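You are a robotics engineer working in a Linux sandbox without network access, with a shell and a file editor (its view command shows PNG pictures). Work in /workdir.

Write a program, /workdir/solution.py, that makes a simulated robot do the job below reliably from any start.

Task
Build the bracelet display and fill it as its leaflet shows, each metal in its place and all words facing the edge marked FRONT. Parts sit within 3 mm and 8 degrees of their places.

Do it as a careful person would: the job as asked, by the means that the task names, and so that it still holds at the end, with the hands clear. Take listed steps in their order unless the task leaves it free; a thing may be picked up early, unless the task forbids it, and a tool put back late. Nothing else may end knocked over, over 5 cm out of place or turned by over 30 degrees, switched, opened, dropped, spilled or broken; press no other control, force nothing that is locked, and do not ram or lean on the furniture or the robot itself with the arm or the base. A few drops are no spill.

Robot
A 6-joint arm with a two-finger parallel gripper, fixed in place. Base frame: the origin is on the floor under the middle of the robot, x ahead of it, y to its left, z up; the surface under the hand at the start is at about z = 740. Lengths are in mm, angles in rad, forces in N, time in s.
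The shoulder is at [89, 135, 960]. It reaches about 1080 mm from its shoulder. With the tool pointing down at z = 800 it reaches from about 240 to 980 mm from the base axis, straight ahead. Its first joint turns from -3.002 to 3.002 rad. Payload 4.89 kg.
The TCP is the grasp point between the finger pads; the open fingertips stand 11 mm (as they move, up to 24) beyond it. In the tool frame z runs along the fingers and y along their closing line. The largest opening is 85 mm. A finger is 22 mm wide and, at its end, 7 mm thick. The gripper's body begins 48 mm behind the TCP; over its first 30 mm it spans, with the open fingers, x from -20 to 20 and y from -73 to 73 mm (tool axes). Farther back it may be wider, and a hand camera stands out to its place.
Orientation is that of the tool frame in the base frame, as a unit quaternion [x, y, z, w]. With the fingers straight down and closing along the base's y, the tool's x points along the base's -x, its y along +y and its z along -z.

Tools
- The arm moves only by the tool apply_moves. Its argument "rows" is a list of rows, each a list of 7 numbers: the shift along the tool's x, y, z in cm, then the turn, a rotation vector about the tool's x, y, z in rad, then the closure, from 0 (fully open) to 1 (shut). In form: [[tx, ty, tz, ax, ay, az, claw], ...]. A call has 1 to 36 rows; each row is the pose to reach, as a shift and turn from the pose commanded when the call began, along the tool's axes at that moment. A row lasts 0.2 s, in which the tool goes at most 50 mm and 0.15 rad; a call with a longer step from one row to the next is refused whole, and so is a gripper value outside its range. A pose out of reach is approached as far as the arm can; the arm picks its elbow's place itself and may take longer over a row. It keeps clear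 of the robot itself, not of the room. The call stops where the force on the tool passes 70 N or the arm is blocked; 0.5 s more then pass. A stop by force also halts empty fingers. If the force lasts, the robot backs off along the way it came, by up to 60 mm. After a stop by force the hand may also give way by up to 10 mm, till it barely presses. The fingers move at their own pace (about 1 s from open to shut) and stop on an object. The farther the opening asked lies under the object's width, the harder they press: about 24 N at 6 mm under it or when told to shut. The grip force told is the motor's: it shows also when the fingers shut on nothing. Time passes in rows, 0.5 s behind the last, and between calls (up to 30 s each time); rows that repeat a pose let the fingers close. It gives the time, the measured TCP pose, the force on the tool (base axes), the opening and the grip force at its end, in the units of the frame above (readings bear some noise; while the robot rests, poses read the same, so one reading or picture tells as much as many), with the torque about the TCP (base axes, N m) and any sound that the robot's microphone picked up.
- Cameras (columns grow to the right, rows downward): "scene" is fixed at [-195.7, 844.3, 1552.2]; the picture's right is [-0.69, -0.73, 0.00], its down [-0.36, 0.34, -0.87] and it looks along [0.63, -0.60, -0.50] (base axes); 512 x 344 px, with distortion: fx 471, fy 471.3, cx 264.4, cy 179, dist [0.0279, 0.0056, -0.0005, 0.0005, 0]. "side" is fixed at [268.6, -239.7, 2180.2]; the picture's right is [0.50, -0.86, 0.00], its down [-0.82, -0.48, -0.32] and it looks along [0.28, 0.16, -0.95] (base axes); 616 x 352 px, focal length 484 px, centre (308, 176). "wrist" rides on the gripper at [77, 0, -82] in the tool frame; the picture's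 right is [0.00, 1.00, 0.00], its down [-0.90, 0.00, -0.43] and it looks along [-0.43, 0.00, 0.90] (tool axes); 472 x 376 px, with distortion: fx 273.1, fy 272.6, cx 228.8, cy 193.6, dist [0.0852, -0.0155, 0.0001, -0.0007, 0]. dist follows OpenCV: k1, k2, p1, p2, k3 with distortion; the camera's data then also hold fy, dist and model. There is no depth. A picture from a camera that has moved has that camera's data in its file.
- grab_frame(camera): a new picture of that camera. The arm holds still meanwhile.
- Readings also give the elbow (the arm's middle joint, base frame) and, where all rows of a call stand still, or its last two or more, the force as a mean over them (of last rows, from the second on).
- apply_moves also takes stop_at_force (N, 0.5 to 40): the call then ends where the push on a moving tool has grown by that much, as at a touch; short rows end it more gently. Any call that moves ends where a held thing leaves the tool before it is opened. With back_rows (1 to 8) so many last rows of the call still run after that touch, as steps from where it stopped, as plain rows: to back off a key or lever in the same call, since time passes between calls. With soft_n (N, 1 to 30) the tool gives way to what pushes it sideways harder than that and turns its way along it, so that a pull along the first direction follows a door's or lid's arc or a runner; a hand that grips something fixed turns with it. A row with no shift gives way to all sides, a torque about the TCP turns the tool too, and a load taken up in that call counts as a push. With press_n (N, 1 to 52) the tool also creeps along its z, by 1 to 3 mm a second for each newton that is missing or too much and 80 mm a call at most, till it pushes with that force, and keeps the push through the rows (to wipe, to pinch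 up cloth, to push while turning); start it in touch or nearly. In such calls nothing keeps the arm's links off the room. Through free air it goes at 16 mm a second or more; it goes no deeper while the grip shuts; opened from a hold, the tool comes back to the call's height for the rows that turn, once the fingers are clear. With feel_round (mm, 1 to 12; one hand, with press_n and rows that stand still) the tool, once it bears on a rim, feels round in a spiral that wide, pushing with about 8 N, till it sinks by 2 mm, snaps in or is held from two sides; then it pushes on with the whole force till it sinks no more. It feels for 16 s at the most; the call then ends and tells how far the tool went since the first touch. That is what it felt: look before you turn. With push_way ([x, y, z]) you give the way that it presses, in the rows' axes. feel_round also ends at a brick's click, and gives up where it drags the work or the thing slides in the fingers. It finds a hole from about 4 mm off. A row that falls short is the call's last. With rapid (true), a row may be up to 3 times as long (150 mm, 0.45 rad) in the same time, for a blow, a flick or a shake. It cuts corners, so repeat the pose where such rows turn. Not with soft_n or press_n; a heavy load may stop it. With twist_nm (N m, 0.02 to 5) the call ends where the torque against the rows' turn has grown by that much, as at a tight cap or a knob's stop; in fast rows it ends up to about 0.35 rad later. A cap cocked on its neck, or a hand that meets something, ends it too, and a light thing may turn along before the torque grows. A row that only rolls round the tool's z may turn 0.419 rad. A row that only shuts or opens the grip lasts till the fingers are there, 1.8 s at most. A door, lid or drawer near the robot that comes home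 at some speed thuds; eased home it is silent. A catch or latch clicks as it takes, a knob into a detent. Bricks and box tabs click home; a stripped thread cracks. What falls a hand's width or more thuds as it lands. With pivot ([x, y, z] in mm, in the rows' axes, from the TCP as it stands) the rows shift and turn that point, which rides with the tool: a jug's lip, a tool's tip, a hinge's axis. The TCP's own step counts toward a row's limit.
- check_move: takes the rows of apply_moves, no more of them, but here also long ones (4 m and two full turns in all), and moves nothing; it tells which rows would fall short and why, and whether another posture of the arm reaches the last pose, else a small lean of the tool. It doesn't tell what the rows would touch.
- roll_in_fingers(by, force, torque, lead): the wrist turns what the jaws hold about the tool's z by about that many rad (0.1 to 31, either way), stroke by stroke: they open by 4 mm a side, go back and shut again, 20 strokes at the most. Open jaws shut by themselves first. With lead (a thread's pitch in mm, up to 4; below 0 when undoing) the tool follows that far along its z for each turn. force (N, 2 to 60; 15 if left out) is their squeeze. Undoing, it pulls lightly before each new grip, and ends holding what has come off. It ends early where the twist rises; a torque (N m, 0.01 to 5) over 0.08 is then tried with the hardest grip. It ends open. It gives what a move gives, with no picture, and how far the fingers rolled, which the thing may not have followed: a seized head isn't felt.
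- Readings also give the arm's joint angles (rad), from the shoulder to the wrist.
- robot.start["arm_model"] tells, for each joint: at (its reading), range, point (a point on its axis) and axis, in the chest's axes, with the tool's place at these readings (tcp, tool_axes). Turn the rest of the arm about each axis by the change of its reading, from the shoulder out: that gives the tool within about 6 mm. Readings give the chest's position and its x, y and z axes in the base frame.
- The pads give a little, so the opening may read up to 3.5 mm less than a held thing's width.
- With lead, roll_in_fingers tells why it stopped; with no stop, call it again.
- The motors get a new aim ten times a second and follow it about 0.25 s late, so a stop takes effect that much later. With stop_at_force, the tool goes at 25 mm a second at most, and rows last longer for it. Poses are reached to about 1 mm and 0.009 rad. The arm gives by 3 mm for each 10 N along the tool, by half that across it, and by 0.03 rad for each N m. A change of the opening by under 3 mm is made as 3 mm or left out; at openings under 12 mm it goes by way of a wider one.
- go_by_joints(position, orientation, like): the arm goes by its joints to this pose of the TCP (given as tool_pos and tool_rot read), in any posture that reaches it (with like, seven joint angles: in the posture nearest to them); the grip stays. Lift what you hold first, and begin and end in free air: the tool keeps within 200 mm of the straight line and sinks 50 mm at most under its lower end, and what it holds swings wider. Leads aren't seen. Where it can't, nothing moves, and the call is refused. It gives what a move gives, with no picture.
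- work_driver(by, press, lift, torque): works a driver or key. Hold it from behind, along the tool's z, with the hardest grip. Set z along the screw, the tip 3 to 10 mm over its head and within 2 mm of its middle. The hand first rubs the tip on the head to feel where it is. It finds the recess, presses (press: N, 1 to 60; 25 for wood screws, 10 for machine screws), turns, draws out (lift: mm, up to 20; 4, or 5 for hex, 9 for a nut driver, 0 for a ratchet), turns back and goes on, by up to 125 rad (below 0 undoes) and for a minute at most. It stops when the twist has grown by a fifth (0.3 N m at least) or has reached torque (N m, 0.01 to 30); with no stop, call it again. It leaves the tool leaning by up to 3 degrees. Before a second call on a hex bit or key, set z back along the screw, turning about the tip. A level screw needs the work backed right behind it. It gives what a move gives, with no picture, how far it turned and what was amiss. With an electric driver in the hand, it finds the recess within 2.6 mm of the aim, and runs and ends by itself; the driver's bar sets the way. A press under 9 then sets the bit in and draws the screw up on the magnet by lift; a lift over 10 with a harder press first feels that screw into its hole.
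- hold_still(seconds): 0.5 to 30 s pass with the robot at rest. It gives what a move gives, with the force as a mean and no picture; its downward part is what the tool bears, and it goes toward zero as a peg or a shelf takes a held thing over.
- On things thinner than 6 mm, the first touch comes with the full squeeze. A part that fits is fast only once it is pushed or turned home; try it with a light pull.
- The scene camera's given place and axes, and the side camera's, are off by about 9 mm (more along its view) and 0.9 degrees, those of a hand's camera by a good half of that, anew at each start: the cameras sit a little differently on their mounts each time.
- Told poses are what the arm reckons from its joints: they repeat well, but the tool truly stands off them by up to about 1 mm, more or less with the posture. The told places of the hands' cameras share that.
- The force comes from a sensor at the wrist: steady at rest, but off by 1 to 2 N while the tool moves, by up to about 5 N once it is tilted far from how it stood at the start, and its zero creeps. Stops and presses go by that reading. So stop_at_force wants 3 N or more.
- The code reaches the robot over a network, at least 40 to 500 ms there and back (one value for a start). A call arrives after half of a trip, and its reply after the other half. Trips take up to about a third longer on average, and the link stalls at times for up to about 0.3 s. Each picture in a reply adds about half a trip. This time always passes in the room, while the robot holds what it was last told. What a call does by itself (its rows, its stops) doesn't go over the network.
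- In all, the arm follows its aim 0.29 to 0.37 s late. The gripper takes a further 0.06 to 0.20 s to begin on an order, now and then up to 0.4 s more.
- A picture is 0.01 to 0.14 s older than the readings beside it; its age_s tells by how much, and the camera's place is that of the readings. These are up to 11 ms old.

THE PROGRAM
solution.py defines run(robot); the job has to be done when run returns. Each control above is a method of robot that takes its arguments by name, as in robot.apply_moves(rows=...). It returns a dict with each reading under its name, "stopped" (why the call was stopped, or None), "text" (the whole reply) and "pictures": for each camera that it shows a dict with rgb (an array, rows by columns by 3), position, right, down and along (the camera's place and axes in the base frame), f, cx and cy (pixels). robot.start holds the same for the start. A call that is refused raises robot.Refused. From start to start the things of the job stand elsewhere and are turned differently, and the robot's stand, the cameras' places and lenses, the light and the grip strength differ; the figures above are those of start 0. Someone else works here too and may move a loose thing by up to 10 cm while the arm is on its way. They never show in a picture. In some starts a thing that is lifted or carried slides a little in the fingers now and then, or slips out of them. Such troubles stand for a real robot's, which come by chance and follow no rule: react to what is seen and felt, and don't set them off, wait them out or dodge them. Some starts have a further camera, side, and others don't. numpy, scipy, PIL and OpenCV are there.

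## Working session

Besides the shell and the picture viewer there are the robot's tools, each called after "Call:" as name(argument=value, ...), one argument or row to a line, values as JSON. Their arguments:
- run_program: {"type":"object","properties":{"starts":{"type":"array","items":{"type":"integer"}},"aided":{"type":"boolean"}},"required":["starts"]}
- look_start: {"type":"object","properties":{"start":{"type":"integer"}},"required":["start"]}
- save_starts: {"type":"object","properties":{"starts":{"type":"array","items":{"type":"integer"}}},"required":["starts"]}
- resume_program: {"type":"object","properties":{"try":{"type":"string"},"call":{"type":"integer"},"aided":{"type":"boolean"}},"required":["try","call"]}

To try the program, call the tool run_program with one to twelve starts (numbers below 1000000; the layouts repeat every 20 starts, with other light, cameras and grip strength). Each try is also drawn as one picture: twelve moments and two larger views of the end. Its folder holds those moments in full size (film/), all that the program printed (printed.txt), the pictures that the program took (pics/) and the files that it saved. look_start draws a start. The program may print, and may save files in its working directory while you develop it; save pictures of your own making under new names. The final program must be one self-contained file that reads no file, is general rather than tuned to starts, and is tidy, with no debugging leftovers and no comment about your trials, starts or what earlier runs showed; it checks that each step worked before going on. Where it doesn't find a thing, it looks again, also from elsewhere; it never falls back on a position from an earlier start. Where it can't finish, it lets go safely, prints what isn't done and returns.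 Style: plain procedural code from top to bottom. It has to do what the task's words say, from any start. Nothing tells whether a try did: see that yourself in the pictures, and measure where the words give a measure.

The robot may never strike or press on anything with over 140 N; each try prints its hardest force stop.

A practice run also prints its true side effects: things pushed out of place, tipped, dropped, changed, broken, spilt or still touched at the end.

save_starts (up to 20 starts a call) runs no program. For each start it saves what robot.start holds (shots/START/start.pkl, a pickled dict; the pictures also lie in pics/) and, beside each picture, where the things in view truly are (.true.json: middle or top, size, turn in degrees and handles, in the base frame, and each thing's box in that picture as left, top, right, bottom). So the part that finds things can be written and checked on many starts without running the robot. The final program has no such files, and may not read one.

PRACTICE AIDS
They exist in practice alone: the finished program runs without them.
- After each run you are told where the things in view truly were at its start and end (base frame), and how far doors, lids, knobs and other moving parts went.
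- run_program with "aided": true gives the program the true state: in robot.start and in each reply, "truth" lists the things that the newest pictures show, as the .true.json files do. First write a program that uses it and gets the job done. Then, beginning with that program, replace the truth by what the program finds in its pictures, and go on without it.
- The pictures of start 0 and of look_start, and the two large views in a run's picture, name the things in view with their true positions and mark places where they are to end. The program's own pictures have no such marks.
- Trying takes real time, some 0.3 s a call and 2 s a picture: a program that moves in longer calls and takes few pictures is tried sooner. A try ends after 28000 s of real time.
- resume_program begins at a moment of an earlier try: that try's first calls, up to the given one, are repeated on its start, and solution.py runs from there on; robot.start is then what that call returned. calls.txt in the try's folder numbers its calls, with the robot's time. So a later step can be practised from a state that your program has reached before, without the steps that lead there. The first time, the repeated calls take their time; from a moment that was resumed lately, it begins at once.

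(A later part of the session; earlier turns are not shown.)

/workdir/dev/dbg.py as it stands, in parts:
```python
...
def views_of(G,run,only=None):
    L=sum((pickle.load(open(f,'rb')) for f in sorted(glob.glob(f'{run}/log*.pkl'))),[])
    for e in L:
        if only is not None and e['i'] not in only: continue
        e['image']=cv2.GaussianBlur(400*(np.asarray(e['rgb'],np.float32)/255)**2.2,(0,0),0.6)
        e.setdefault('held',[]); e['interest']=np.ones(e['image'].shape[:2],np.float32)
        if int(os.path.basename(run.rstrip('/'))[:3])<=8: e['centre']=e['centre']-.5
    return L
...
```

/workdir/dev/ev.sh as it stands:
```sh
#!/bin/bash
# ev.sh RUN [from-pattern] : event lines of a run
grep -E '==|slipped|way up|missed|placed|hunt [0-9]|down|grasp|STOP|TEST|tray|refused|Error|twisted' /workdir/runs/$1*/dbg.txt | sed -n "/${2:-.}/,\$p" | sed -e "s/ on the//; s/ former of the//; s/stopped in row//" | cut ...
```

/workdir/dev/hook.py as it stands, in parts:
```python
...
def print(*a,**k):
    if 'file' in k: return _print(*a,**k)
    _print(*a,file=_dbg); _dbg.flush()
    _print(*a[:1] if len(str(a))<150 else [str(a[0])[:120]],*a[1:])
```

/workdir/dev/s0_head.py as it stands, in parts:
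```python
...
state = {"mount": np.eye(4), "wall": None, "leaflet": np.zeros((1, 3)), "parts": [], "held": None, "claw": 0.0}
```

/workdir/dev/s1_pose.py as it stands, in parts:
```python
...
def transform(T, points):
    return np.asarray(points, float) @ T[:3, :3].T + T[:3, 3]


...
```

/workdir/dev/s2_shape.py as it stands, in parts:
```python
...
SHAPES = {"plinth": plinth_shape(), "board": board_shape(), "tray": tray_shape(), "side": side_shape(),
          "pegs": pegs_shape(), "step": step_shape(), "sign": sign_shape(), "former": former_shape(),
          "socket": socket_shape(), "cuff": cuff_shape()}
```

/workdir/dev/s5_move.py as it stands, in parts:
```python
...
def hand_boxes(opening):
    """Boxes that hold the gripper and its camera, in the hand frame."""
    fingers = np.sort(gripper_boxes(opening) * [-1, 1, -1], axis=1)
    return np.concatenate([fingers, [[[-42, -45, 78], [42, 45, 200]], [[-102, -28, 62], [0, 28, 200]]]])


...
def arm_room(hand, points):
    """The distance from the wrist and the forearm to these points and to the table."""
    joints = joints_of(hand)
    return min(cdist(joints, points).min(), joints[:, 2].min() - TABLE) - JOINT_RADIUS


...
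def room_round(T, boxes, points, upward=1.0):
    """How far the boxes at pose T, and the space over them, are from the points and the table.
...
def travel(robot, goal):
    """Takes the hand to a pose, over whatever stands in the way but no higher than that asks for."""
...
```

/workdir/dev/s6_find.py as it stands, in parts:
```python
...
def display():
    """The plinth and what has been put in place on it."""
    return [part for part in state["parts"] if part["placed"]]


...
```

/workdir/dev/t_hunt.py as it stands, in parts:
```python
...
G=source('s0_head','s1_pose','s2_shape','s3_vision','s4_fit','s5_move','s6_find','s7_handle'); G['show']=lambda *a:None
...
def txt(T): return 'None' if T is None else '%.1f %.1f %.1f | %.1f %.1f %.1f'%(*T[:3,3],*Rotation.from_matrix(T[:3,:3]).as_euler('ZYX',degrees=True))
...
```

Call:
run_program(
  starts=[9,12,15,17],
  aided=true,
)

```text
start 9: the program ran to its end; ended at 1426 s after 661 calls; force stops 0; side effects: none; picture: runs/030_start9/film.png
truly, at the start (base frame, mm): display plinth middle [522.0, 498.0, 749.0], turned -52.0 degrees; stepped side middle [354.0, 796.0, 815.0], turned 53.0 degrees; cuff former middle [707.0, 375.0, 761.0], turned -45.0 degrees; aluminium wide cuff middle [583.0, 145.0, 747.0], turned -103.0 degrees; stepped side middle [380.0, 829.0, 815.0], turned 53.0 degrees; cuff former middle [771.0, 311.0, 761.0], turned -45.0 degrees; brass wide cuff middle [670.0, 211.0, 755.0], turned -45.0 degrees; cuff former middle [849.0, 232.0, 761.0], turned -112.0 degrees; cuff former middle [943.0, 305.0, 758.0], turned 132.0 degrees; display step middle [286.0, 707.0, 766.0], turned -37.0 degrees; cuff former middle [757.0, 424.0, 761.0], turned -45.0 degrees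; copper wide cuff middle [783.0, 196.0, 755.0], turned -45.0 degrees; display step middle [238.0, 643.0, 766.0], turned -37.0 degrees; cuff former middle [855.0, 354.0, 761.0], turned -105.0 degrees; aluminium wide cuff middle [656.0, 324.0, 755.0], turned -45.0 degrees; brass wide cuff middle [720.0, 260.0, 755.0], turned -45.0 degrees
truly, at the end (base frame, mm): display plinth middle [522.0, 498.0, 749.0], turned -52.0 degrees; stepped side middle [453.0, 587.0, 809.0], turned -52.0 degrees; cuff former middle [707.0, 375.0, 761.0], turned -45.0 degrees; stepped side middle [592.0, 409.0, 809.0], turned -52.0 degrees; cuff former middle [771.0, 311.0, 761.0], turned -45.0 degrees; brass wide cuff middle [670.0, 211.0, 755.0], turned -45.0 degrees; cuff former middle [849.0, 232.0, 761.0], turned -112.0 degrees; cuff former middle [943.0, 305.0, 758.0], turned 132.0 degrees; display step middle [540.0, 512.0, 828.0], turned -52.0 degrees; cuff former middle [757.0, 424.0, 761.0], turned -45.0 degrees; copper wide cuff middle [783.0, 196.0, 755.0], turned -45.0 degrees; display step middle [477.0, 462.0, 792.0], turned 128.0 degrees; cuff former middle [855.0, 354.0, 761.0], turned -105.0 degrees; aluminium wide cuff middle [656.0, 324.0, 755.0], turned -45.0 degrees; brass wide cuff middle [720.0, 260.0, 755.0], turned -45.0 degrees; copper wide cuff middle [487.0, 286.0, 747.0], turned -105.0 degrees
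The step slipped out of the fingers.
The step slipped out of the fingers.
Not done: sign
cpu 903

start 12: the program ran to its end; ended at 1206 s after 642 calls; force stops 0; side effects: none; picture: runs/030_start12/film.png
truly, at the start (base frame, mm): display plinth middle [522.0, 420.0, 749.0], turned -35.0 degrees; stepped side middle [338.0, 734.0, 815.0], turned 54.0 degrees; cuff former middle [707.0, 304.0, 761.0], turned -45.0 degrees; aluminium wide cuff middle [607.0, 203.0, 755.0], turned -45.0 degrees; stepped side middle [362.0, 768.0, 815.0], turned 54.0 degrees; cuff former middle [771.0, 240.0, 761.0], turned -45.0 degrees; brass wide cuff middle [490.0, 190.0, 747.0], turned 72.0 degrees; cuff former middle [747.0, 13.0, 759.0], turned -151.0 degrees; cuff former middle [915.0, 255.0, 759.0], turned 9.0 degrees; display step middle [273.0, 643.0, 766.0], turned -36.0 degrees; cuff former middle [757.0, 353.0, 761.0], turned -45.0 degrees; copper wide cuff middle [783.0, 126.0, 755.0], turned -45.0 degrees; display step middle [226.0, 578.0, 766.0], turned -36.0 degrees; cuff former middle [882.0, 145.0, 759.0], turned -12.0 degrees; aluminium wide cuff middle [656.0, 253.0, 755.0], turned -45.0 degrees; brass wide cuff middle [720.0, 189.0, 755.0], turned -45.0 degrees
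truly, at the end (base frame, mm): display plinth middle [522.0, 420.0, 749.0], turned -36.0 degrees; stepped side middle [430.0, 486.0, 809.0], turned -36.0 degrees; cuff former middle [707.0, 304.0, 761.0], turned -45.0 degrees; aluminium wide cuff middle [607.0, 203.0, 755.0], turned -45.0 degrees; stepped side middle [614.0, 355.0, 809.0], turned -36.0 degrees; cuff former middle [771.0, 240.0, 761.0], turned -45.0 degrees; brass wide cuff middle [490.0, 190.0, 747.0], turned 72.0 degrees; cuff former middle [747.0, 13.0, 759.0], turned -151.0 degrees; cuff former middle [915.0, 255.0, 759.0], turned 9.0 degrees; display step middle [535.0, 438.0, 828.0], turned 144.0 degrees; cuff former middle [757.0, 353.0, 761.0], turned -45.0 degrees; copper wide cuff middle [783.0, 126.0, 755.0], turned -45.0 degrees; display step middle [488.0, 374.0, 792.0], turned 144.0 degrees; cuff former middle [882.0, 145.0, 759.0], turned -12.0 degrees; aluminium wide cuff middle [656.0, 253.0, 755.0], turned -45.0 degrees; brass wide cuff middle [720.0, 189.0, 755.0], turned -45.0 degrees
The display is built and filled.
cpu 323

start 15: the program ran to its end; ended at 1039 s after 472 calls; force stops 0; side effects: none; picture: runs/030_start15/film.png
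truly, at the start (base frame, mm): display plinth middle [661.0, -20.0, 749.0], turned -94.0 degrees; stepped side middle [765.0, 289.0, 815.0], turned 3.0 degrees; cuff former middle [721.0, -211.0, 761.0], turned -27.0 degrees; aluminium wide cuff middle [460.0, -399.0, 747.0], turned 149.0 degrees; stepped side middle [807.0, 291.0, 815.0], turned 3.0 degrees; cuff former middle [707.0, -291.0, 761.0], turned -81.0 degrees; brass wide cuff middle [573.0, -325.0, 755.0], turned -90.0 degrees; cuff former middle [715.0, -415.0, 761.0], turned -90.0 degrees; cuff former middle [804.0, -407.0, 761.0], turned 147.0 degrees; display step middle [653.0, 282.0, 766.0], turned -87.0 degrees; cuff former middle [809.0, -199.0, 761.0], turned -75.0 degrees; copper wide cuff middle [623.0, -432.0, 755.0], turned -170.0 degrees; display step middle [573.0, 278.0, 766.0], turned -87.0 degrees; cuff former middle [778.0, -302.0, 761.0], turned -171.0 degrees; aluminium wide cuff middle [582.0, -212.0, 755.0], turned 144.0 degrees; brass wide cuff middle [643.0, -325.0, 755.0], turned -90.0 degrees
truly, at the end (base frame, mm): display plinth middle [661.0, -20.0, 749.0], turned -94.0 degrees; stepped side middle [653.0, -133.0, 809.0], turned -94.0 degrees; cuff former middle [721.0, -211.0, 761.0], turned -27.0 degrees; aluminium wide cuff middle [460.0, -399.0, 747.0], turned 149.0 degrees; stepped side middle [669.0, 92.0, 809.0], turned -94.0 degrees; cuff former middle [707.0, -291.0, 761.0], turned -81.0 degrees; brass wide cuff middle [573.0, -325.0, 755.0], turned -90.0 degrees; cuff former middle [715.0, -415.0, 761.0], turned -90.0 degrees; cuff former middle [804.0, -407.0, 761.0], turned 147.0 degrees; display step middle [683.0, -22.0, 828.0], turned 86.0 degrees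; cuff former middle [809.0, -199.0, 761.0], turned -75.0 degrees; copper wide cuff middle [623.0, -432.0, 755.0], turned -170.0 degrees; display step middle [604.0, -16.0, 792.0], turned 86.0 degrees; cuff former middle [778.0, -302.0, 761.0], turned -171.0 degrees; aluminium wide cuff middle [582.0, -212.0, 755.0], turned 144.0 degrees; brass wide cuff middle [643.0, -325.0, 755.0], turned -90.0 degrees
The display is built and filled.
cpu 535

start 17: the program ran to its end; ended at 3442 s after 1628 calls; force stops 0; side effects: none; picture: runs/030_start17/film.png
truly, at the start (base frame, mm): display plinth middle [537.0, 334.0, 749.0], turned -138.0 degrees; stepped side middle [435.0, 643.0, 815.0], turned 55.0 degrees; cuff former middle [742.0, 269.0, 761.0], turned -45.0 degrees; aluminium wide cuff middle [559.0, 72.0, 747.0], turned -24.0 degrees; stepped side middle [459.0, 677.0, 815.0], turned 55.0 degrees; cuff former middle [806.0, 205.0, 761.0], turned -45.0 degrees; brass wide cuff middle [621.0, 185.0, 755.0], turned 37.0 degrees; cuff former middle [907.0, 98.0, 758.0], turned -3.0 degrees; cuff former middle [951.0, 169.0, 761.0], turned -113.0 degrees; display step middle [371.0, 551.0, 766.0], turned -35.0 degrees; cuff former middle [778.0, 339.0, 761.0], turned 112.0 degrees; copper wide cuff middle [810.0, 50.0, 755.0], turned 76.0 degrees; display step middle [325.0, 485.0, 766.0], turned -35.0 degrees; cuff former middle [856.0, 255.0, 761.0], turned -45.0 degrees; aluminium wide cuff middle [692.0, 218.0, 755.0], turned -45.0 degrees; brass wide cuff middle [755.0, 154.0, 755.0], turned -45.0 degrees
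truly, at the end (base frame, mm): display plinth middle [528.0, 339.0, 749.0], turned -142.0 degrees; stepped side middle [484.0, 310.0, 763.0], turned -119.0 degrees; cuff former middle [742.0, 269.0, 761.0], turned -45.0 degrees; aluminium wide cuff middle [559.0, 72.0, 747.0], turned -24.0 degrees; stepped side middle [616.0, 410.0, 809.0], turned -141.0 degrees; cuff former middle [806.0, 205.0, 761.0], turned -45.0 degrees; brass wide cuff middle [621.0, 185.0, 755.0], turned 37.0 degrees; cuff former middle [907.0, 98.0, 758.0], turned -3.0 degrees; cuff former middle [951.0, 169.0, 761.0], turned -113.0 degrees; display step middle [442.0, 192.0, 769.0], turned -121.0 degrees; cuff former middle [778.0, 339.0, 761.0], turned 112.0 degrees; copper wide cuff middle [810.0, 50.0, 755.0], turned 76.0 degrees; display step middle [493.0, 384.0, 785.0], turned -141.0 degrees; cuff former middle [856.0, 255.0, 761.0], turned -45.0 degrees; aluminium wide cuff middle [692.0, 218.0, 755.0], turned -45.0 degrees; brass wide cuff middle [755.0, 154.0, 755.0], turned -45.0 degrees
Not done: lower step; upper step; sign
cpu 2685
```

```bash
cd /workdir/dev; for s in 9 12 15; do echo "--- $s"; N=30 ./ev.sh 030_start$s '== sign'; done; echo --- 17; N=45 ./ev.sh 030_start17
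```

```text
--- 9
[98] == sign 326.3 757.9 751.9 | -37.5 -0.0 -0.0
[102]   grasp merit 5.0 room 21.2 w 4 0.0 0.0 38.4 | 0.0 0.0 0.0
[105] TEST drop sign 136 d d -97.1 -19.0 37.5 | 4.3 0.2 -0.2
[134]   tray 0.56 305.1 730.6 739.8 | -37.5 0.0 0.0
[143]   tray 0.55 305.3 730.6 739.7 | -37.5 0.0 0.0
[152]   tray 0.56 305.3 730.8 739.6 | -37.4 0.0 0.0
[161]   tray 0.57 305.1 730.6 739.6 | -37.5 0.0 0.0
[170]   tray 0.55 305.3 730.8 739.8 | -37.5 0.0 0.0
[179]   tray 0.56 305.2 730.8 739.5 | -37.5 0.0 0.0
--- 12
[60] == sign 310.4 694.9 751.7 | -35.8 0.0 -0.0
[64]   grasp merit 5.0 room 21.4 w 4 0.0 0.0 38.4 | 0.0 0.0 0.0
[67] TEST drop sign 295 d d -259.7 19.8 38.4 | -0.2 0.0 0.1
[75] hunt 0.80 334.7 694.5 766.7 | 142.4 -0.1 90.9
[75]   way up 91 -0.09 2.22 -0.04 0.43
[79] == sign 334.7 694.5 766.7 | -37.6 0.1 -90.9
[83]   tray 0.63 289.9 666.5 739.6 | -35.7 0.0 -0.0
[85]   way up 89 0.40 -0.09 0.01 -0.05
[85]   grasp merit -13.8 room 1.0 w 44 -10.3 -17.9 22.1 | 150.0 0.0 -90.0
[89]   down 0 0 True slide -4.0 d 3.9 0.1 4.4 | -0.2 -0.1 -0.2
[93]   tray 0.69 289.6 666.4 739.4 | -35.8 0.0 -0.0
[93] == sign 353.1 791.9 867.0 | -125.9 62.1 -90.4
[97]   way up 90 0.34 -0.09 -0.03 -0.09
[97]   grasp merit -20.4 room 2.2 w 4 32.7 0.0 23.3 | 180.0 45.0 0.0
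[101]   down 0 0 True slide -0.0 d -6.2 -0.1 7.2 | 0.0 -0.2 0.0
[102]   down 0 0 True slide -0.0 d -6.6 -0.0 6.7 | -0.1 -0.1 0.1
[105]   down 0 0 True slide -0.0 d -6.7 0.0 7.7 | -0.0 0.1 0.2
[106]   down 1.2 0 True slide -0.0 d -5.6 0.3 8.1 | -0.0 0.4 0.1
[107]   down -1.2 0 True slide -0.0 d -7.0 0.0 6.1 | 0.1 0.5 -0.1
[108]   down 0 1.1 True slide -0.0 d -20.2 1.5 20.4 | -0.2 0.1 -0.0
[109]   down 0 -1.1 True slide -0.0 d -19.7 -0.9 19.6 | -0.2 -0.1 0.1
[110]   down 2.4 0 True slide -0.0 d -6.5 0.7 10.3 | 0.0 -0.2 0.1
[114]   way up 0 0.57 -0.33 0.07 -0.32
[114]   placed False d -7.9 -1.2 -0.4 | 0.0 0.0 -0.0
[118]   tray 0.66 289.6 667.5 739.3 | -36.1 -0.0 -0.0
[118] == sign 559.5 484.5 853.6 | -36.1 0.0 -0.0
[120]   way up 0 0.57 -0.38 0.08 -0.33
[124]   way up 0 -0.00 -0.09 -0.09 -0.09
[124]   grasp merit 5.0 room 50.0 w 4 0.0 0.0 38.4 | 0.0 0.0 0.0
[128]   down 0 0 True slide -0.0 d -0.3 -0.1 -0.2 | -0.1 -0.0 0.3
--- 15
[61] == sign 717.9 285.9 751.8 | -87.1 -0.0 -0.0
[65]   grasp merit 5.0 room 21.6 w 4 0.0 0.0 38.4 | 0.0 0.0 0.0
[68] TEST drop sign 274 d d -225.7 -28.3 37.2 | 5.4 -0.3 -0.2
[76] hunt 0.47 719.3 264.4 751.7 | -87.2 -0.2 -0.1
[76]   way up 0 0.58 -0.09 0.19 -0.09
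[92] == sign 719.3 264.4 751.7 | -87.2 -0.2 -0.1
[94]   way up 0 0.58 -0.34 0.04 -0.36
[98]   way up 0 -0.00 -0.09 -0.09 -0.09
[98]   grasp merit 5.0 room 21.4 w 4 0.0 0.0 38.4 | 0.0 0.0 0.0
[102]   down 0 0 True slide 0.0 d 0.3 0.2 -0.9 | -0.0 -0.0 -0.1
[106]   way up 0 0.59 -0.29 0.05 -0.37
[106]   placed True d 0.6 -0.1 -0.5 | 0.1 0.0 0.0
--- 17
[18]   tray 0.51 387.8 575.7 739.8 | -35.1 0.0 -0.0
[18] == right side 434.5 642.8 763.8 | 55.0 -0.0 0.0
[22]   grasp merit 5.0 room 6.6 w 10 0.0 22.0 60.5 | 90.0 0.0 0.0
[26]   down 0 0 True slide -0.1 d -0.1 0.2 -0.0 | -0.2 -0.2 -0.2
[28]   placed True d -0.4 0.7 -0.7 | 0.3 -0.0 -0.1
[28] == left side 458.7 677.2 763.8 | 55.1 -0.0 -0.0
[32]   grasp merit 5.0 room 50.0 w 10 0.0 22.0 60.5 | 90.0 0.0 0.0
[36]   down 0 0 True slide 0.0 d 0.5 0.4 -0.0 | 0.1 -0.2 -0.4
[38]   placed True d 0.7 0.2 -0.1 | 0.0 -0.0 0.0
[38] == lower step 324.6 485.8 758.6 | 145.1 -0.7 -3.4
[42]   grasp merit 5.0 room 7.4 w 54 0.0 0.0 13.9 | 0.0 0.0 0.0
[47]   down 0 0 True slide -0.0 d 0.3 0.1 -0.1 | -0.2 -0.0 0.3
[49]   way up 0 0.32 0.20
[49]   placed True d -0.4 0.8 -0.1 | 0.1 -0.0 0.0
[49] == upper step 370.4 550.9 758.0 | 145.0 -0.0 0.0
[53]   grasp merit 3.5 room 7.2 w 54 0.0 0.0 21.4 | 0.0 0.0 0.0
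[58]   down 0 0 True slide -0.0 d -0.3 0.1 -0.7 | -0.2 -0.1 -0.1
[60]   way up 0 0.42 0.20
[60]   placed True d 0.7 1.0 -0.2 | 0.1 -0.1 -0.0
[60] == sign 407.5 604.1 751.8 | -35.0 0.0 -0.0
[64]   grasp merit 5.0 room 22.2 w 4 0.0 0.0 38.4 | 0.0 0.0 0.0
[67] TEST drop sign 144 d d -27.5 -121.2 12.4 | 35.0 0.0 -0.3
[75] hunt 0.61 490.1 442.6 786.8 | 87.3 9.0 -96.2
[75]   way up 96 -1.19 -0.05 -1.20 -0.09
[79] == sign 490.1 442.6 786.8 | -92.7 -9.0 96.2
[83]   tray 0.63 387.8 575.2 739.7 | -35.0 0.0 0.0
[85]   way up 96 -0.05 -0.60 -0.09 -0.63
[85]   grasp merit -4.1 room 5.5 w 44 11.2 8.6 22.1 | -52.5 0.0 -90.0
[89]   down 0 0 True slide -0.0 d 1.1 -0.2 3.8 | 0.0 -0.3 0.3
[93]   tray 0.64 387.4 575.2 739.5 | -35.0 0.0 -0.0
[93] == sign 449.1 700.7 865.0 | 54.9 -61.8 90.8
[97]   tray 0.61 387.8 575.3 739.3 | -35.0 0.0 -0.0
[99]   way up 90 -0.00 -0.63 -0.09 -0.68
[99]   grasp merit 1.8 room 50.0 w 44 12.2 7.0 22.1 | -60.0 0.0 -90.0
[103]   down 0 0 True slide 2.3 d 0.3 0.3 2.8 | -0.0 -0.1 0.0
[107]   tray 0.64 387.4 575.1 739.2 | -35.0 0.0 -0.0
[107] == sign 448.7 700.7 865.3 | 55.4 -61.9 90.1
[111]   way up 90 -0.00 -0.09 -0.09 -0.09
[111]   grasp merit -19.7 room 2.8 w 4 -32.7 0.0 23.3 | 0.0 45.0 0.0
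[115]   down 0 0 True slide 0.0 d -17.8 0.3 17.6 | -0.0 0.5 0.1
[116]   down 0 0 True slide 0.0 d -17.4 -0.1 17.8 | 0.0 0.5 0.1
[123]   down 0 0 True slide -0.0 d -17.8 0.3 18.1 | 0.2 0.5 -0.0
[124]   down 1.2 0 True slide -0.0 d -16.8 0.8 18.4 | 0.2 0.5 -0.3
[125]   down -1.2 0 True slide 0.0 d -18.4 -0.1 17.5 | -0.1 0.4 -0.1
[126]   down 0 1.1 True slide -0.0 d -18.3 0.9 18.4 | 0.1 0.1 0.4
```

```bash
cd /workdir/dev; N=100 ./ev.sh 030_start17 '126\]' | head -40; grep -n -E '^\[(11[1-9]|12[0-9]|13[0-9])\]' ../runs/030_start17/dbg.txt | grep -E 'hold|display|refit' | cut -d: -f2- | head -30
```

```text
[126]   down 0 1.1 True slide -0.0 d -18.3 0.9 18.4 | 0.1 0.1 0.4
[127]   down 0 -1.1 True slide 0.0 d -8.5 -0.4 8.6 | 0.2 0.0 -0.2
[129]   placed False d -0.2 0.1 -0.0 | 0.6 -0.0 -0.0
[133]   tray 0.63 386.7 576.2 739.3 | -35.4 0.0 -0.0
[153] == lower step 551.9 316.4 819.8 | 41.7 0.1 0.0
[169] hunt 0.46 541.1 317.9 829.2 | 36.3 0.0 -0.3
[169]   way up 0 0.34 0.20
[173] == lower step 499.4 377.1 783.9 | 41.7 0.0 -0.0
[189] hunt 0.46 489.0 378.2 794.2 | 36.5 0.7 2.6
[189]   way up 3 0.38 0.20
[205] hunt 0.48 488.8 378.1 794.0 | 36.5 0.3 1.2
[205]   way up 1 0.33 0.20
[209] == lower step 541.0 317.6 831.0 | 36.4 1.0 0.0
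[217]   way up 1 0.41 0.20
[217]   grasp merit 1.4 room 1.4 w 54 0.0 0.0 13.9 | 0.0 0.0 0.0
[221]   down 0 0 True slide -0.0 d 0.3 -0.2 27.4 | -0.2 0.1 -0.3
[222]   down 0 0 True slide -0.0 d 0.1 0.0 27.8 | -0.2 -0.2 -0.1
[230]   down 0 0 True slide -0.0 d 0.4 0.5 27.4 | 0.1 0.1 0.1
[231]   down 1.2 0 True slide -0.0 d 1.1 -0.5 27.5 | -0.3 0.1 -0.3
[232]   down -1.2 0 True slide -0.0 d -1.3 -0.1 27.3 | -0.3 0.1 -0.3
[233]   down 0 1.1 True slide -0.0 d 0.5 0.8 27.2 | 0.2 0.1 -0.3
[234]   down 0 -1.1 True slide -0.0 d 0.2 -1.0 27.8 | 0.1 -0.0 0.1
[235]   down 2.4 0 True slide -0.0 d 3.3 -0.3 27.3 | 0.1 0.1 0.0
[236]   down -2.4 0 True slide -0.0 d -2.4 -0.1 27.5 | 0.1 0.1 0.0
[237]   down 0 2.2 True slide -0.0 d -0.2 2.6 27.4 | 0.1 0.0 -0.0
[238]   down 0 -2.2 True slide -0.0 d -0.5 -2.9 28.4 | -0.4 -0.6 -0.1
[239]   down 0 0 True slide -0.0 d -0.3 0.8 27.3 | 0.3 -0.0 0.4
[243]   tray 0.68 387.1 575.5 739.1 | -35.1 -0.0 -0.0
[251] hunt 0.37 427.1 176.6 799.7 | 61.1 -27.0 6.2
[251]   way up 28 0.28 0.20
[267] == lower step 490.7 381.3 795.2 | 37.2 0.9 0.4
[271]   way up 1 0.38 0.20
[271]   grasp merit 5.0 room 22.1 w 54 0.0 0.0 13.9 | 0.0 0.0 0.0
[275]   down 0 0 True slide -0.0 d 0.1 -0.0 -3.0 | -0.0 -0.1 -0.3
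[277]   way up 4 0.41 0.20
[277]   placed False d -0.1 3.3 -8.1 | 1.3 4.1 1.2
[281]   tray 0.62 387.3 576.0 739.1 | -35.1 -0.0 -0.0
[281] == lower step 494.6 381.7 774.9 | 40.0 -4.5 1.5
[285]   way up 4 0.38 0.20
[285]   grasp merit 4.6 room 20.3 w 54 0.0 0.0 13.9 | 0.0 0.0 0.0
[111]   refit sign 0.79 d 0.9 -0.8 -0.3 | 0.0 -0.0 -0.2
[112]   refit sign 0.76 d -0.3 -0.0 0.0 | 0.0 -0.0 0.0
[113]   hold 0.21 3.8 0.0 0.3 -0.0 | -0.2 -0.0 0.0
[114]   hold 0.20 3.8 0.0 -0.1 -0.0 | 0.1 -0.0 -0.0
[115]   hold 0.19 3.8 0.0 -0.3 0.0 | 0.1 0.0 -0.0
[116]   hold 0.22 3.8 0.0 -0.1 -0.0 | 0.1 -0.0 0.0
[118]   display 0.15 d 0.7 -0.0 0.0 | 0.2 0.0 0.0
[122]   display 0.15 d 0.2 0.3 0.1 | -0.1 -0.0 -0.0
[123]   hold 0.20 3.8 0.0 -0.1 0.0 | 0.1 -0.0 0.0
[124]   hold 0.21 3.8 -0.0 -0.1 0.0 | 0.1 0.0 0.0
[125]   hold 0.20 3.8 0.0 -0.1 -0.0 | 0.1 -0.0 0.0
[126]   hold 0.23 3.8 0.0 -0.0 -0.0 | 0.0 0.0 0.0
[127]   hold 0.21 3.8 0.0 -0.1 -0.0 | 0.0 -0.0 0.0
[129]   display 0.23 d 0.8 -1.1 0.1 | 0.7 0.0 -0.0
[129]   refit sign 0.17 d -0.1 -0.2 -0.0 | 0.0 -0.0 0.0
[133]   refit sign 0.28 d 1.8 0.5 -1.3 | 0.9 0.0 0.0
[137]   display 0.25 d 1.5 -1.0 -0.1 | 0.2 -0.0 0.0
[137]   refit former 0.84 d 0.2 -0.0 -0.0 | -0.2 0.0 0.0
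[137]   refit former 0.83 d 0.1 -0.1 -0.1 | -0.7 0.0 -0.0
[137]   refit former 0.81 d 0.1 -0.1 -0.0 | 0.3 0.0 -0.0
[137]   refit former 0.86 d 0.0 -0.1 -0.0 | 0.2 0.0 0.0
[137]   refit former 0.85 d 0.1 -0.0 -0.0 | 1.1 0.0 -0.0
[137]   refit former 0.76 d -0.7 -0.1 0.9 | 0.8 8.1 2.4
[137]   refit cuff 0.50 d 0.1 -0.1 -0.0 | 0.9 0.0 0.0
[137]   refit cuff 0.48 d -0.1 0.5 -0.0 | 0.5 -0.0 0.0
[137]   refit cuff 0.49 d -0.9 -1.1 -1.7 | -1.7 -0.0 -0.1
[137]   refit cuff 0.53 d -0.2 0.2 -0.0 | -0.6 0.0 -0.0
[137]   refit cuff 0.52 d 0.0 -0.3 -0.1 | -1.3 0.0 -0.0
[137]   refit cuff 0.41 d -0.8 -0.7 0.0 | 2.7 -0.0 0.0
```

View /workdir/runs/030_start17/film.png

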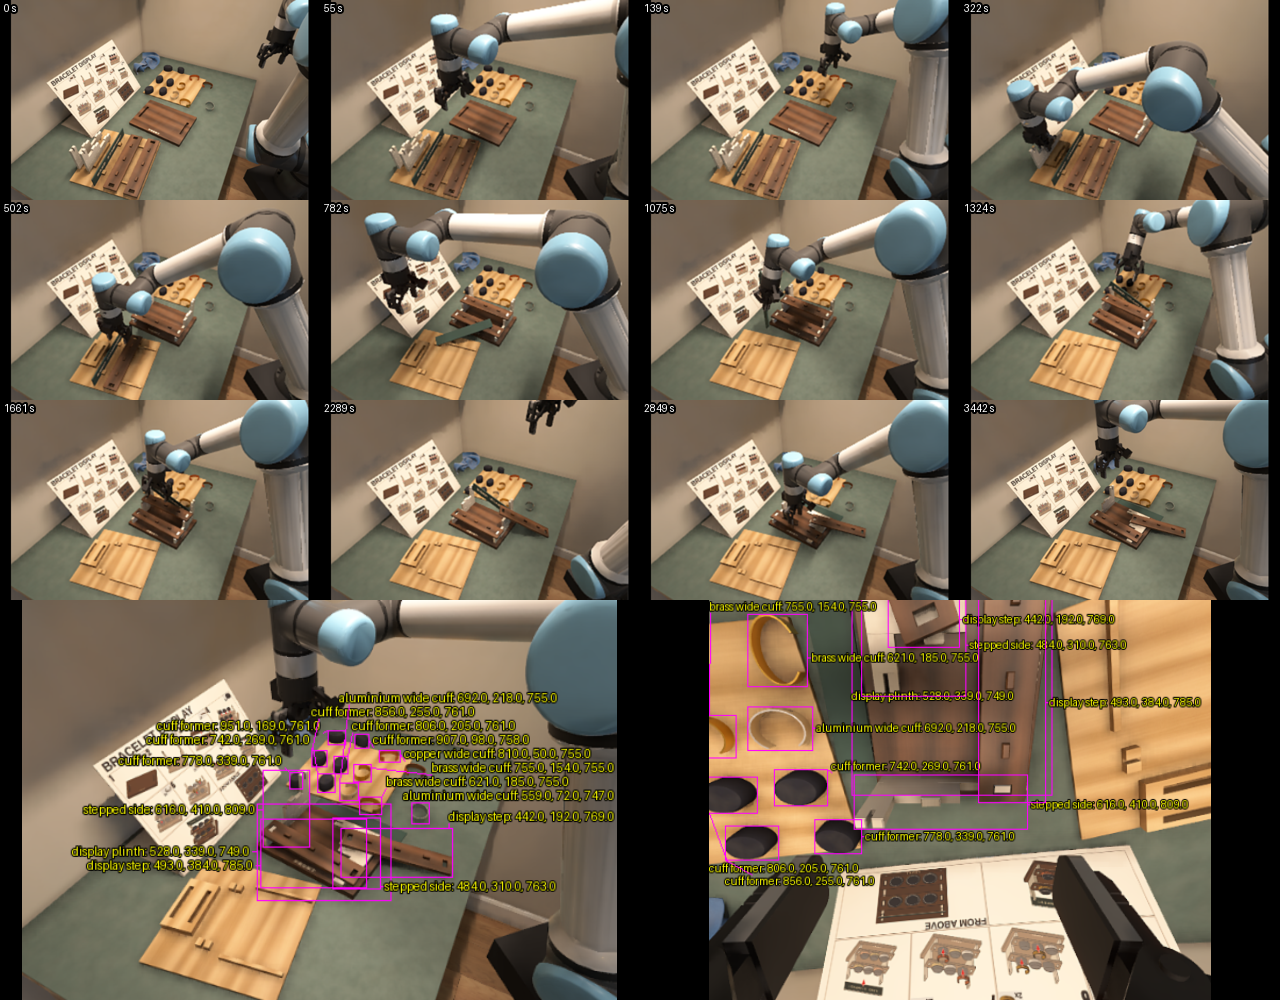

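```bash
cd /workdir/dev; export OMP_NUM_THREADS=1 OPENBLAS_NUM_THREADS=1; grep -E 'display' ../runs/030_start17/dbg.txt | sed -n 8,22p; cat > t_disp.py <<'E'
from t_hunt import *
L=views_of(G,'/workdir/runs/030_start17',range(117,123)); last=None
for e in L[:135]:
    t=[(x['centre'],x['yaw']) for x in e['truth'] or [] if 'plinth' in x['name']]
    if t and t!=last: print(e['i'],e['n'],e['by'],t); last=t
E
python3 t_disp.py
```

```text
[60]   display 0.47 d -0.2 -0.0 -0.1 | -0.1 0.0 0.0
[62]   display 0.56 d -0.1 -0.1 -0.0 | 0.0 -0.0 0.0
[71]   display 0.68 d 0.2 -0.2 0.2 | 0.1 0.0 0.0
[79]   display 0.54 d -0.2 0.2 0.0 | -0.0 0.0 0.0
[109]   display 0.53 d -0.4 0.0 -0.2 | 0.0 -0.0 0.0
[118]   display 0.15 d 0.7 -0.0 0.0 | 0.2 0.0 0.0
[122]   display 0.15 d 0.2 0.3 0.1 | -0.1 -0.0 -0.0
[129]   display 0.23 d 0.8 -1.1 0.1 | 0.7 0.0 -0.0
[137]   display 0.25 d 1.5 -1.0 -0.1 | 0.2 -0.0 0.0
[141]   display 0.13 d 0.4 0.0 -0.1 | 0.1 -0.0 0.0
[145]   display 0.22 d 0.8 -1.4 -0.1 | 0.3 0.0 0.0
[149]   display 0.24 d 0.6 -1.3 -0.1 | -0.1 0.0 -0.0
[153]   display 0.19 d 0.9 -0.2 -0.1 | 0.0 -0.0 0.0
[155]   display 0.14 d 1.3 -0.7 -0.0 | 0.9 -0.0 0.0
[159]   display 0.27 d 2.1 -1.1 -0.1 | 0.5 -0.0 0.0
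0 3 view_from<views_round [([537.0, 334.0, 749.0], -138.0)]
115 507 check_hold<carry [([529.0, 339.0, 749.0], -141.0)]
117 523 view_from<sight [([528.0, 339.0, 749.0], -142.0)]
```

```bash
cd /workdir/dev; export OMP_NUM_THREADS=1 OPENBLAS_NUM_THREADS=1; sed -n 498,510p ../runs/030_start17/trace.txt | cut -c1-190; python3 ov.py 030_start17 113:114,114:115,115:116,119 1 2
```

```text
499 look 113
500 creep<lift<pick<place_part 19 20 1064.1 [459.8, 675.7, 882.6] [0.1, -1.0, -1.9] 3.8 40.9  
501 look 114
502 move<travel<carry<carry 1  1066.5 [459.9, 675.7, 883.7] [0.2, -1.2, -1.9] 3.8 40.7  
503 travel<carry<carry<lower 36  1074.7 [532.8, 495.7, 903.8] [-0.6, -1.4, 0.3] 3.8 40.8  
504 travel<carry<carry<lower 36  1082.9 [610.2, 300.2, 921.7] [0.2, -2.6, 2.0] 3.8 41.2  
505 travel<carry<carry<lower 2  1084.2 [610.6, 301.1, 920.8] [-0.1, -2.5, 0.8] 3.8 40.3  
506 move<travel<carry<carry 1  1085.3 [610.9, 299.8, 918.7] [-0.7, -1.5, 2.1] 3.8 40.4  
507 look 115
508 move<settle<touch_down<lower 1  1087.3 [611.2, 299.8, 918.6] [0.1, -0.9, 1.6] 3.8 40.7  
509 move<settle<touch_down<lower 1  1088.4 [611.2, 299.5, 918.2] [-0.1, -1.1, 1.0] 3.8 41.5  
510 move<settle<touch_down<lower 1  1089.5 [610.4, 300.9, 918.3] [-0.1, -2.2, 1.4] 3.8 41.2  
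511 creep<touch_down<lower<insert 9 4 1092.5 [611.1, 299.8, 903.5] [-1.1, -1.5, 2.6] 3.8 40.7 stopped in row 9: the force on the tool changed by 
```

View /workdir/pics/a.png

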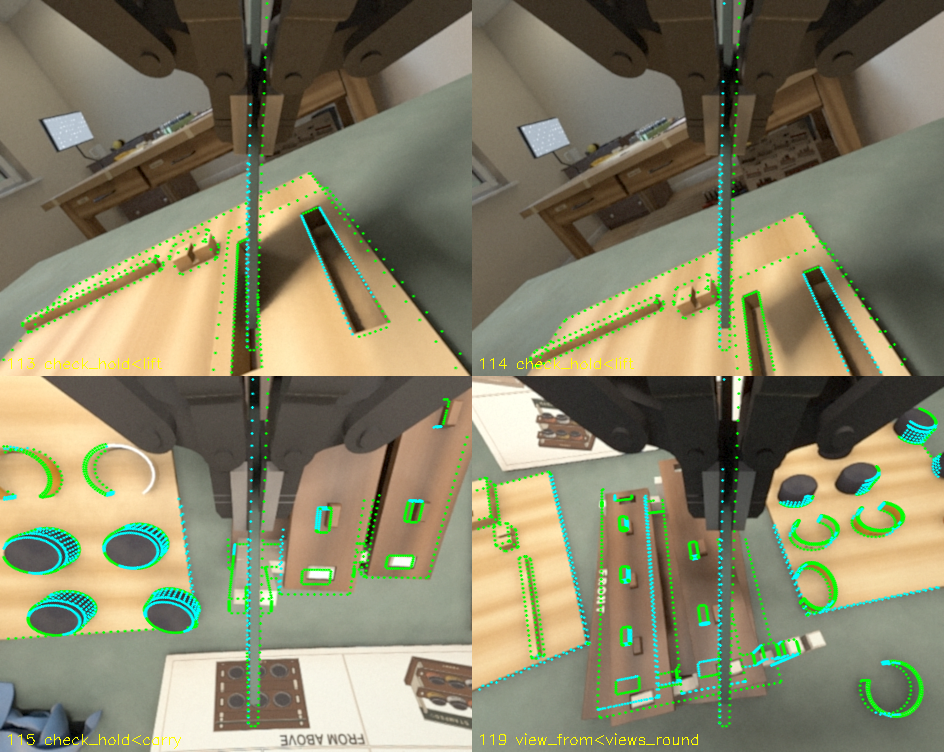

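```bash
cd /workdir/dev; export OMP_NUM_THREADS=1 OPENBLAS_NUM_THREADS=1; sed -n 484,498p ../runs/030_start17/trace.txt | cut -c1-150; cat > t_disp.py <<'E'
from t_hunt import *
L=views_of(G,'/workdir/runs/030_start17',range(117,123)); state.update(L[114]['state']); goal=L[115]['state']['hand']
def fol(r,path,pace):
    pts=np.vstack([transform(p['pose'],SHAPES[p['kind']]['points']) for p in display()])
    for T in path[::3]:
        S=transform(T@state['in_hand'],SHAPES['sign']['points']); print(txt(T),'sign %.0f hand %.0f arm %.0f'%(cdist(S,pts).min(),room_round(T,hand_boxes(4),pts),arm_room(T,pts)),'ends',transform(T@state['in_hand'],[[128,0,0],[-128,0,0]]).round().ravel())
    state['hand']=path[-1]; return True
G['follow']=fol
travel(None,goal)
E
python3 t_disp.py; ls ../runs/030_start17/film | head -20
```

```text
485 move<travel<view_from<sight 2  1033.5 [517.8, 621.7, 914.9] [-0.5, -1.0, -0.7] 84.8 0.1  
486 travel<view_from<sight<pick 6  1035.6 [451.6, 655.6, 1010.2] [-1.1, -1.7, -1.0] 84.8 0.1  
487 move<travel<view_from<sight 1  1036.8 [452.0, 656.3, 1011.4] [-0.6, -1.5, -0.5] 84.8 0.1  
488 look 111
489 grip<pick<place_part<work_on 1  1039.6 [452.0, 656.3, 1011.3] [-0.4, -1.7, -0.7] 17.6 0.1  
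490 move<travel<view_from<pick 1  1040.8 [452.0, 656.3, 1011.3] [-0.9, -1.1, -0.5] 17.6 0.0  
491 travel<view_from<pick<place_part 5  1042.8 [496.2, 640.7, 931.8] [-0.3, -1.7, -1.5] 17.6 0.0  
492 move<travel<view_from<pick 3  1044.2 [508.3, 649.3, 914.9] [-0.4, -1.7, -1.1] 17.6 0.0  
493 look 112
494 move<settle<pick<place_part 4  1046.1 [508.6, 651.0, 910.9] [-0.1, -1.1, -0.4] 17.6 0.1  
495 move<settle<pick<place_part 4  1047.5 [510.1, 652.0, 906.9] [-1.4, -1.1, -0.8] 17.6 0.0  
496 move<settle<pick<place_part 3  1048.8 [511.0, 653.8, 901.4] [-0.3, -0.7, -0.6] 17.6 0.0  
497 creep<pick<place_part<work_on 35 5 1056.7 [459.7, 676.0, 836.7] [-0.1, -1.4, 0.0] 17.6 0.0  
498 grip<pick<place_part<work_on 1  1058.5 [459.6, 675.8, 836.9] [-1.3, -2.2, 0.6] 3.8 41.0  
499 look 113
460.1 675.8 883.3 | 120.4 -38.5 36.7 sign 184 hand 50 arm 193 ends [ 484.  751. 1025.  415.  652.  799.]
463.3 667.7 884.1 | 115.6 -36.8 35.3 sign 178 hand 50 arm 182 ends [ 490.  743. 1025.  419.  647.  799.]
473.1 643.2 886.5 | 100.7 -31.8 31.5 sign 159 hand 50 arm 165 ends [ 511.  718. 1025.  430.  630.  799.]
483.0 618.6 890.7 | 85.4 -26.7 28.1 sign 145 hand 50 arm 170 ends [ 535.  692. 1025.  442.  610.  802.]
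492.8 594.1 891.2 | 69.6 -21.4 25.2 sign 133 hand 50 arm 182 ends [ 563.  662. 1020.  452.  589.  802.]
502.6 569.6 893.6 | 53.5 -16.1 22.6 sign 124 hand 50 arm 175 ends [ 592.  627. 1016.  460.  567.  805.]
512.4 545.1 895.9 | 37.1 -10.6 20.2 sign 118 hand 50 arm 176 ends [ 621.  585. 1010.  466.  548.  809.]
522.2 520.6 898.3 | 20.4 -5.1 18.0 sign 100 hand 50 arm 182 ends [ 646.  534. 1002.  472.  530.  814.]
532.0 496.1 904.6 | 3.6 0.4 16.0 sign 87 hand 50 arm 191 ends [664. 477. 997. 479. 517. 824.]
541.9 471.6 947.4 | -13.5 6.0 14.0 sign 108 hand 50 arm 235 ends [ 671.  416. 1028.  489.  506.  871.]
551.7 447.1 967.4 | -30.7 11.6 12.1 sign 119 hand 50 arm 254 ends [ 667.  355. 1035.  504.  497.  897.]
561.5 422.6 960.4 | -48.2 17.2 10.3 sign 110 hand 50 arm 241 ends [ 650.  298. 1014.  524.  487.  896.]
571.3 398.1 925.7 | -65.7 22.8 8.4 sign 74 hand 50 arm 199 ends [622. 249. 964. 551. 475. 868.]
581.1 373.6 925.7 | -83.5 28.5 6.5 sign 66 hand 50 arm 180 ends [588. 213. 949. 582. 459. 876.]
590.9 349.1 925.7 | -101.5 34.1 4.5 sign 59 hand 50 arm 157 ends [551. 192. 933. 616. 435. 884.]
600.7 324.6 925.7 | -119.8 39.8 2.3 sign 36 hand 50 arm 135 ends [517. 186. 918. 650. 403. 893.]
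610.6 300.0 919.6 | -138.4 45.4 -0.1 sign 23 hand 50 arm 111 ends [491. 194. 896. 682. 363. 896.]
610.6 300.0 918.8 | -138.4 45.4 -0.1 sign 22 hand 50 arm 110 ends [491. 194. 895. 682. 363. 896.]
00_0s.png
01_55s.png
02_139s.png
03_322s.png
04_502s.png
05_782s.png
06_1075s.png
07_1324s.png
08_1661s.png
09_2289s.png
10_2849s.png
11_3442s.png
```

```bash
cd /workdir/dev; export OMP_NUM_THREADS=1 OPENBLAS_NUM_THREADS=1; cat ../runs/02[056]*/dbg.txt | grep -o 'display 0\.[0-9]*' | cut -c9-11 | sort | uniq -c | tr '\n' ' '; grep -E 'display 0\.[0-3]' ../runs/02[056]*/dbg.txt | cut -c9-80 | head -20; python3 ov.py 030_start9 106,107,108,109,110,111 1 3 n
```

```text
      1 0.0      19 0.3     104 0.4     134 0.5     243 0.6     176 0.7       2 0.8 020_start21/dbg.txt:[44]   display 0.33 d 0.6 0.3 -0.2 | 0.1 0.0 0.0
020_start22/dbg.txt:[54]   display 0.36 d -0.9 0.4 0.0 | -0.2 -0.0 0.0
020_start23/dbg.txt:[202]   display 0.00 d 0.0 0.0 -0.0 | 0.0 0.0 -0.0
020_start24/dbg.txt:[39]   display 0.32 d 0.2 -0.5 -0.2 | -0.2 0.0 -0.0
020_start28/dbg.txt:[48]   display 0.39 d 0.1 0.6 -0.1 | -0.2 0.0 -0.0
025_start25/dbg.txt:[61]   display 0.36 d 0.2 -1.2 0.1 | 0.0 0.0 0.0
025_start25/dbg.txt:[63]   display 0.37 d 0.4 0.3 -0.2 | 0.0 0.0 0.0
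025_start30/dbg.txt:[38]   display 0.38 d -0.6 0.1 0.0 | 0.2 -0.0 0.0
025_start30/dbg.txt:[84]   display 0.39 d -0.2 0.1 0.0 | -0.1 0.0 0.0
025_start31/dbg.txt:[41]   display 0.36 d 0.2 0.2 -0.1 | 0.1 0.0 -0.0
025_start32/dbg.txt:[49]   display 0.37 d -0.1 0.8 -0.2 | -0.0 0.0 -0.0
026_start33/dbg.txt:[38]   display 0.31 d -0.2 -0.2 -0.0 | -0.0 0.0 0.0
026_start33/dbg.txt:[40]   display 0.30 d 0.3 -0.3 -0.1 | -0.2 0.0 0.0
026_start33/dbg.txt:[49]   display 0.31 d -0.0 0.1 -0.0 | 0.1 -0.0 0.0
026_start33/dbg.txt:[84]   display 0.35 d -0.2 -0.5 0.2 | 0.1 -0.0 0.0
026_start33/dbg.txt:[244]   display 0.36 d -0.9 0.2 0.1 | -0.1 -0.0 -0.0
026_start35/dbg.txt:[28]   display 0.38 d -0.3 -0.5 0.1 | -0.0 -0.0 0.0
026_start35/dbg.txt:[38]   display 0.32 d 0.2 -0.1 0.0 | -0.1 0.0 0.0
026_start35/dbg.txt:[71]   display 0.36 d 1.0 0.0 0.1 | -0.2 -0.0 0.0
026_start35/dbg.txt:[156]   display 0.34 d -0.2 0.3 -0.1 | 0.1 0.0 0.0
```

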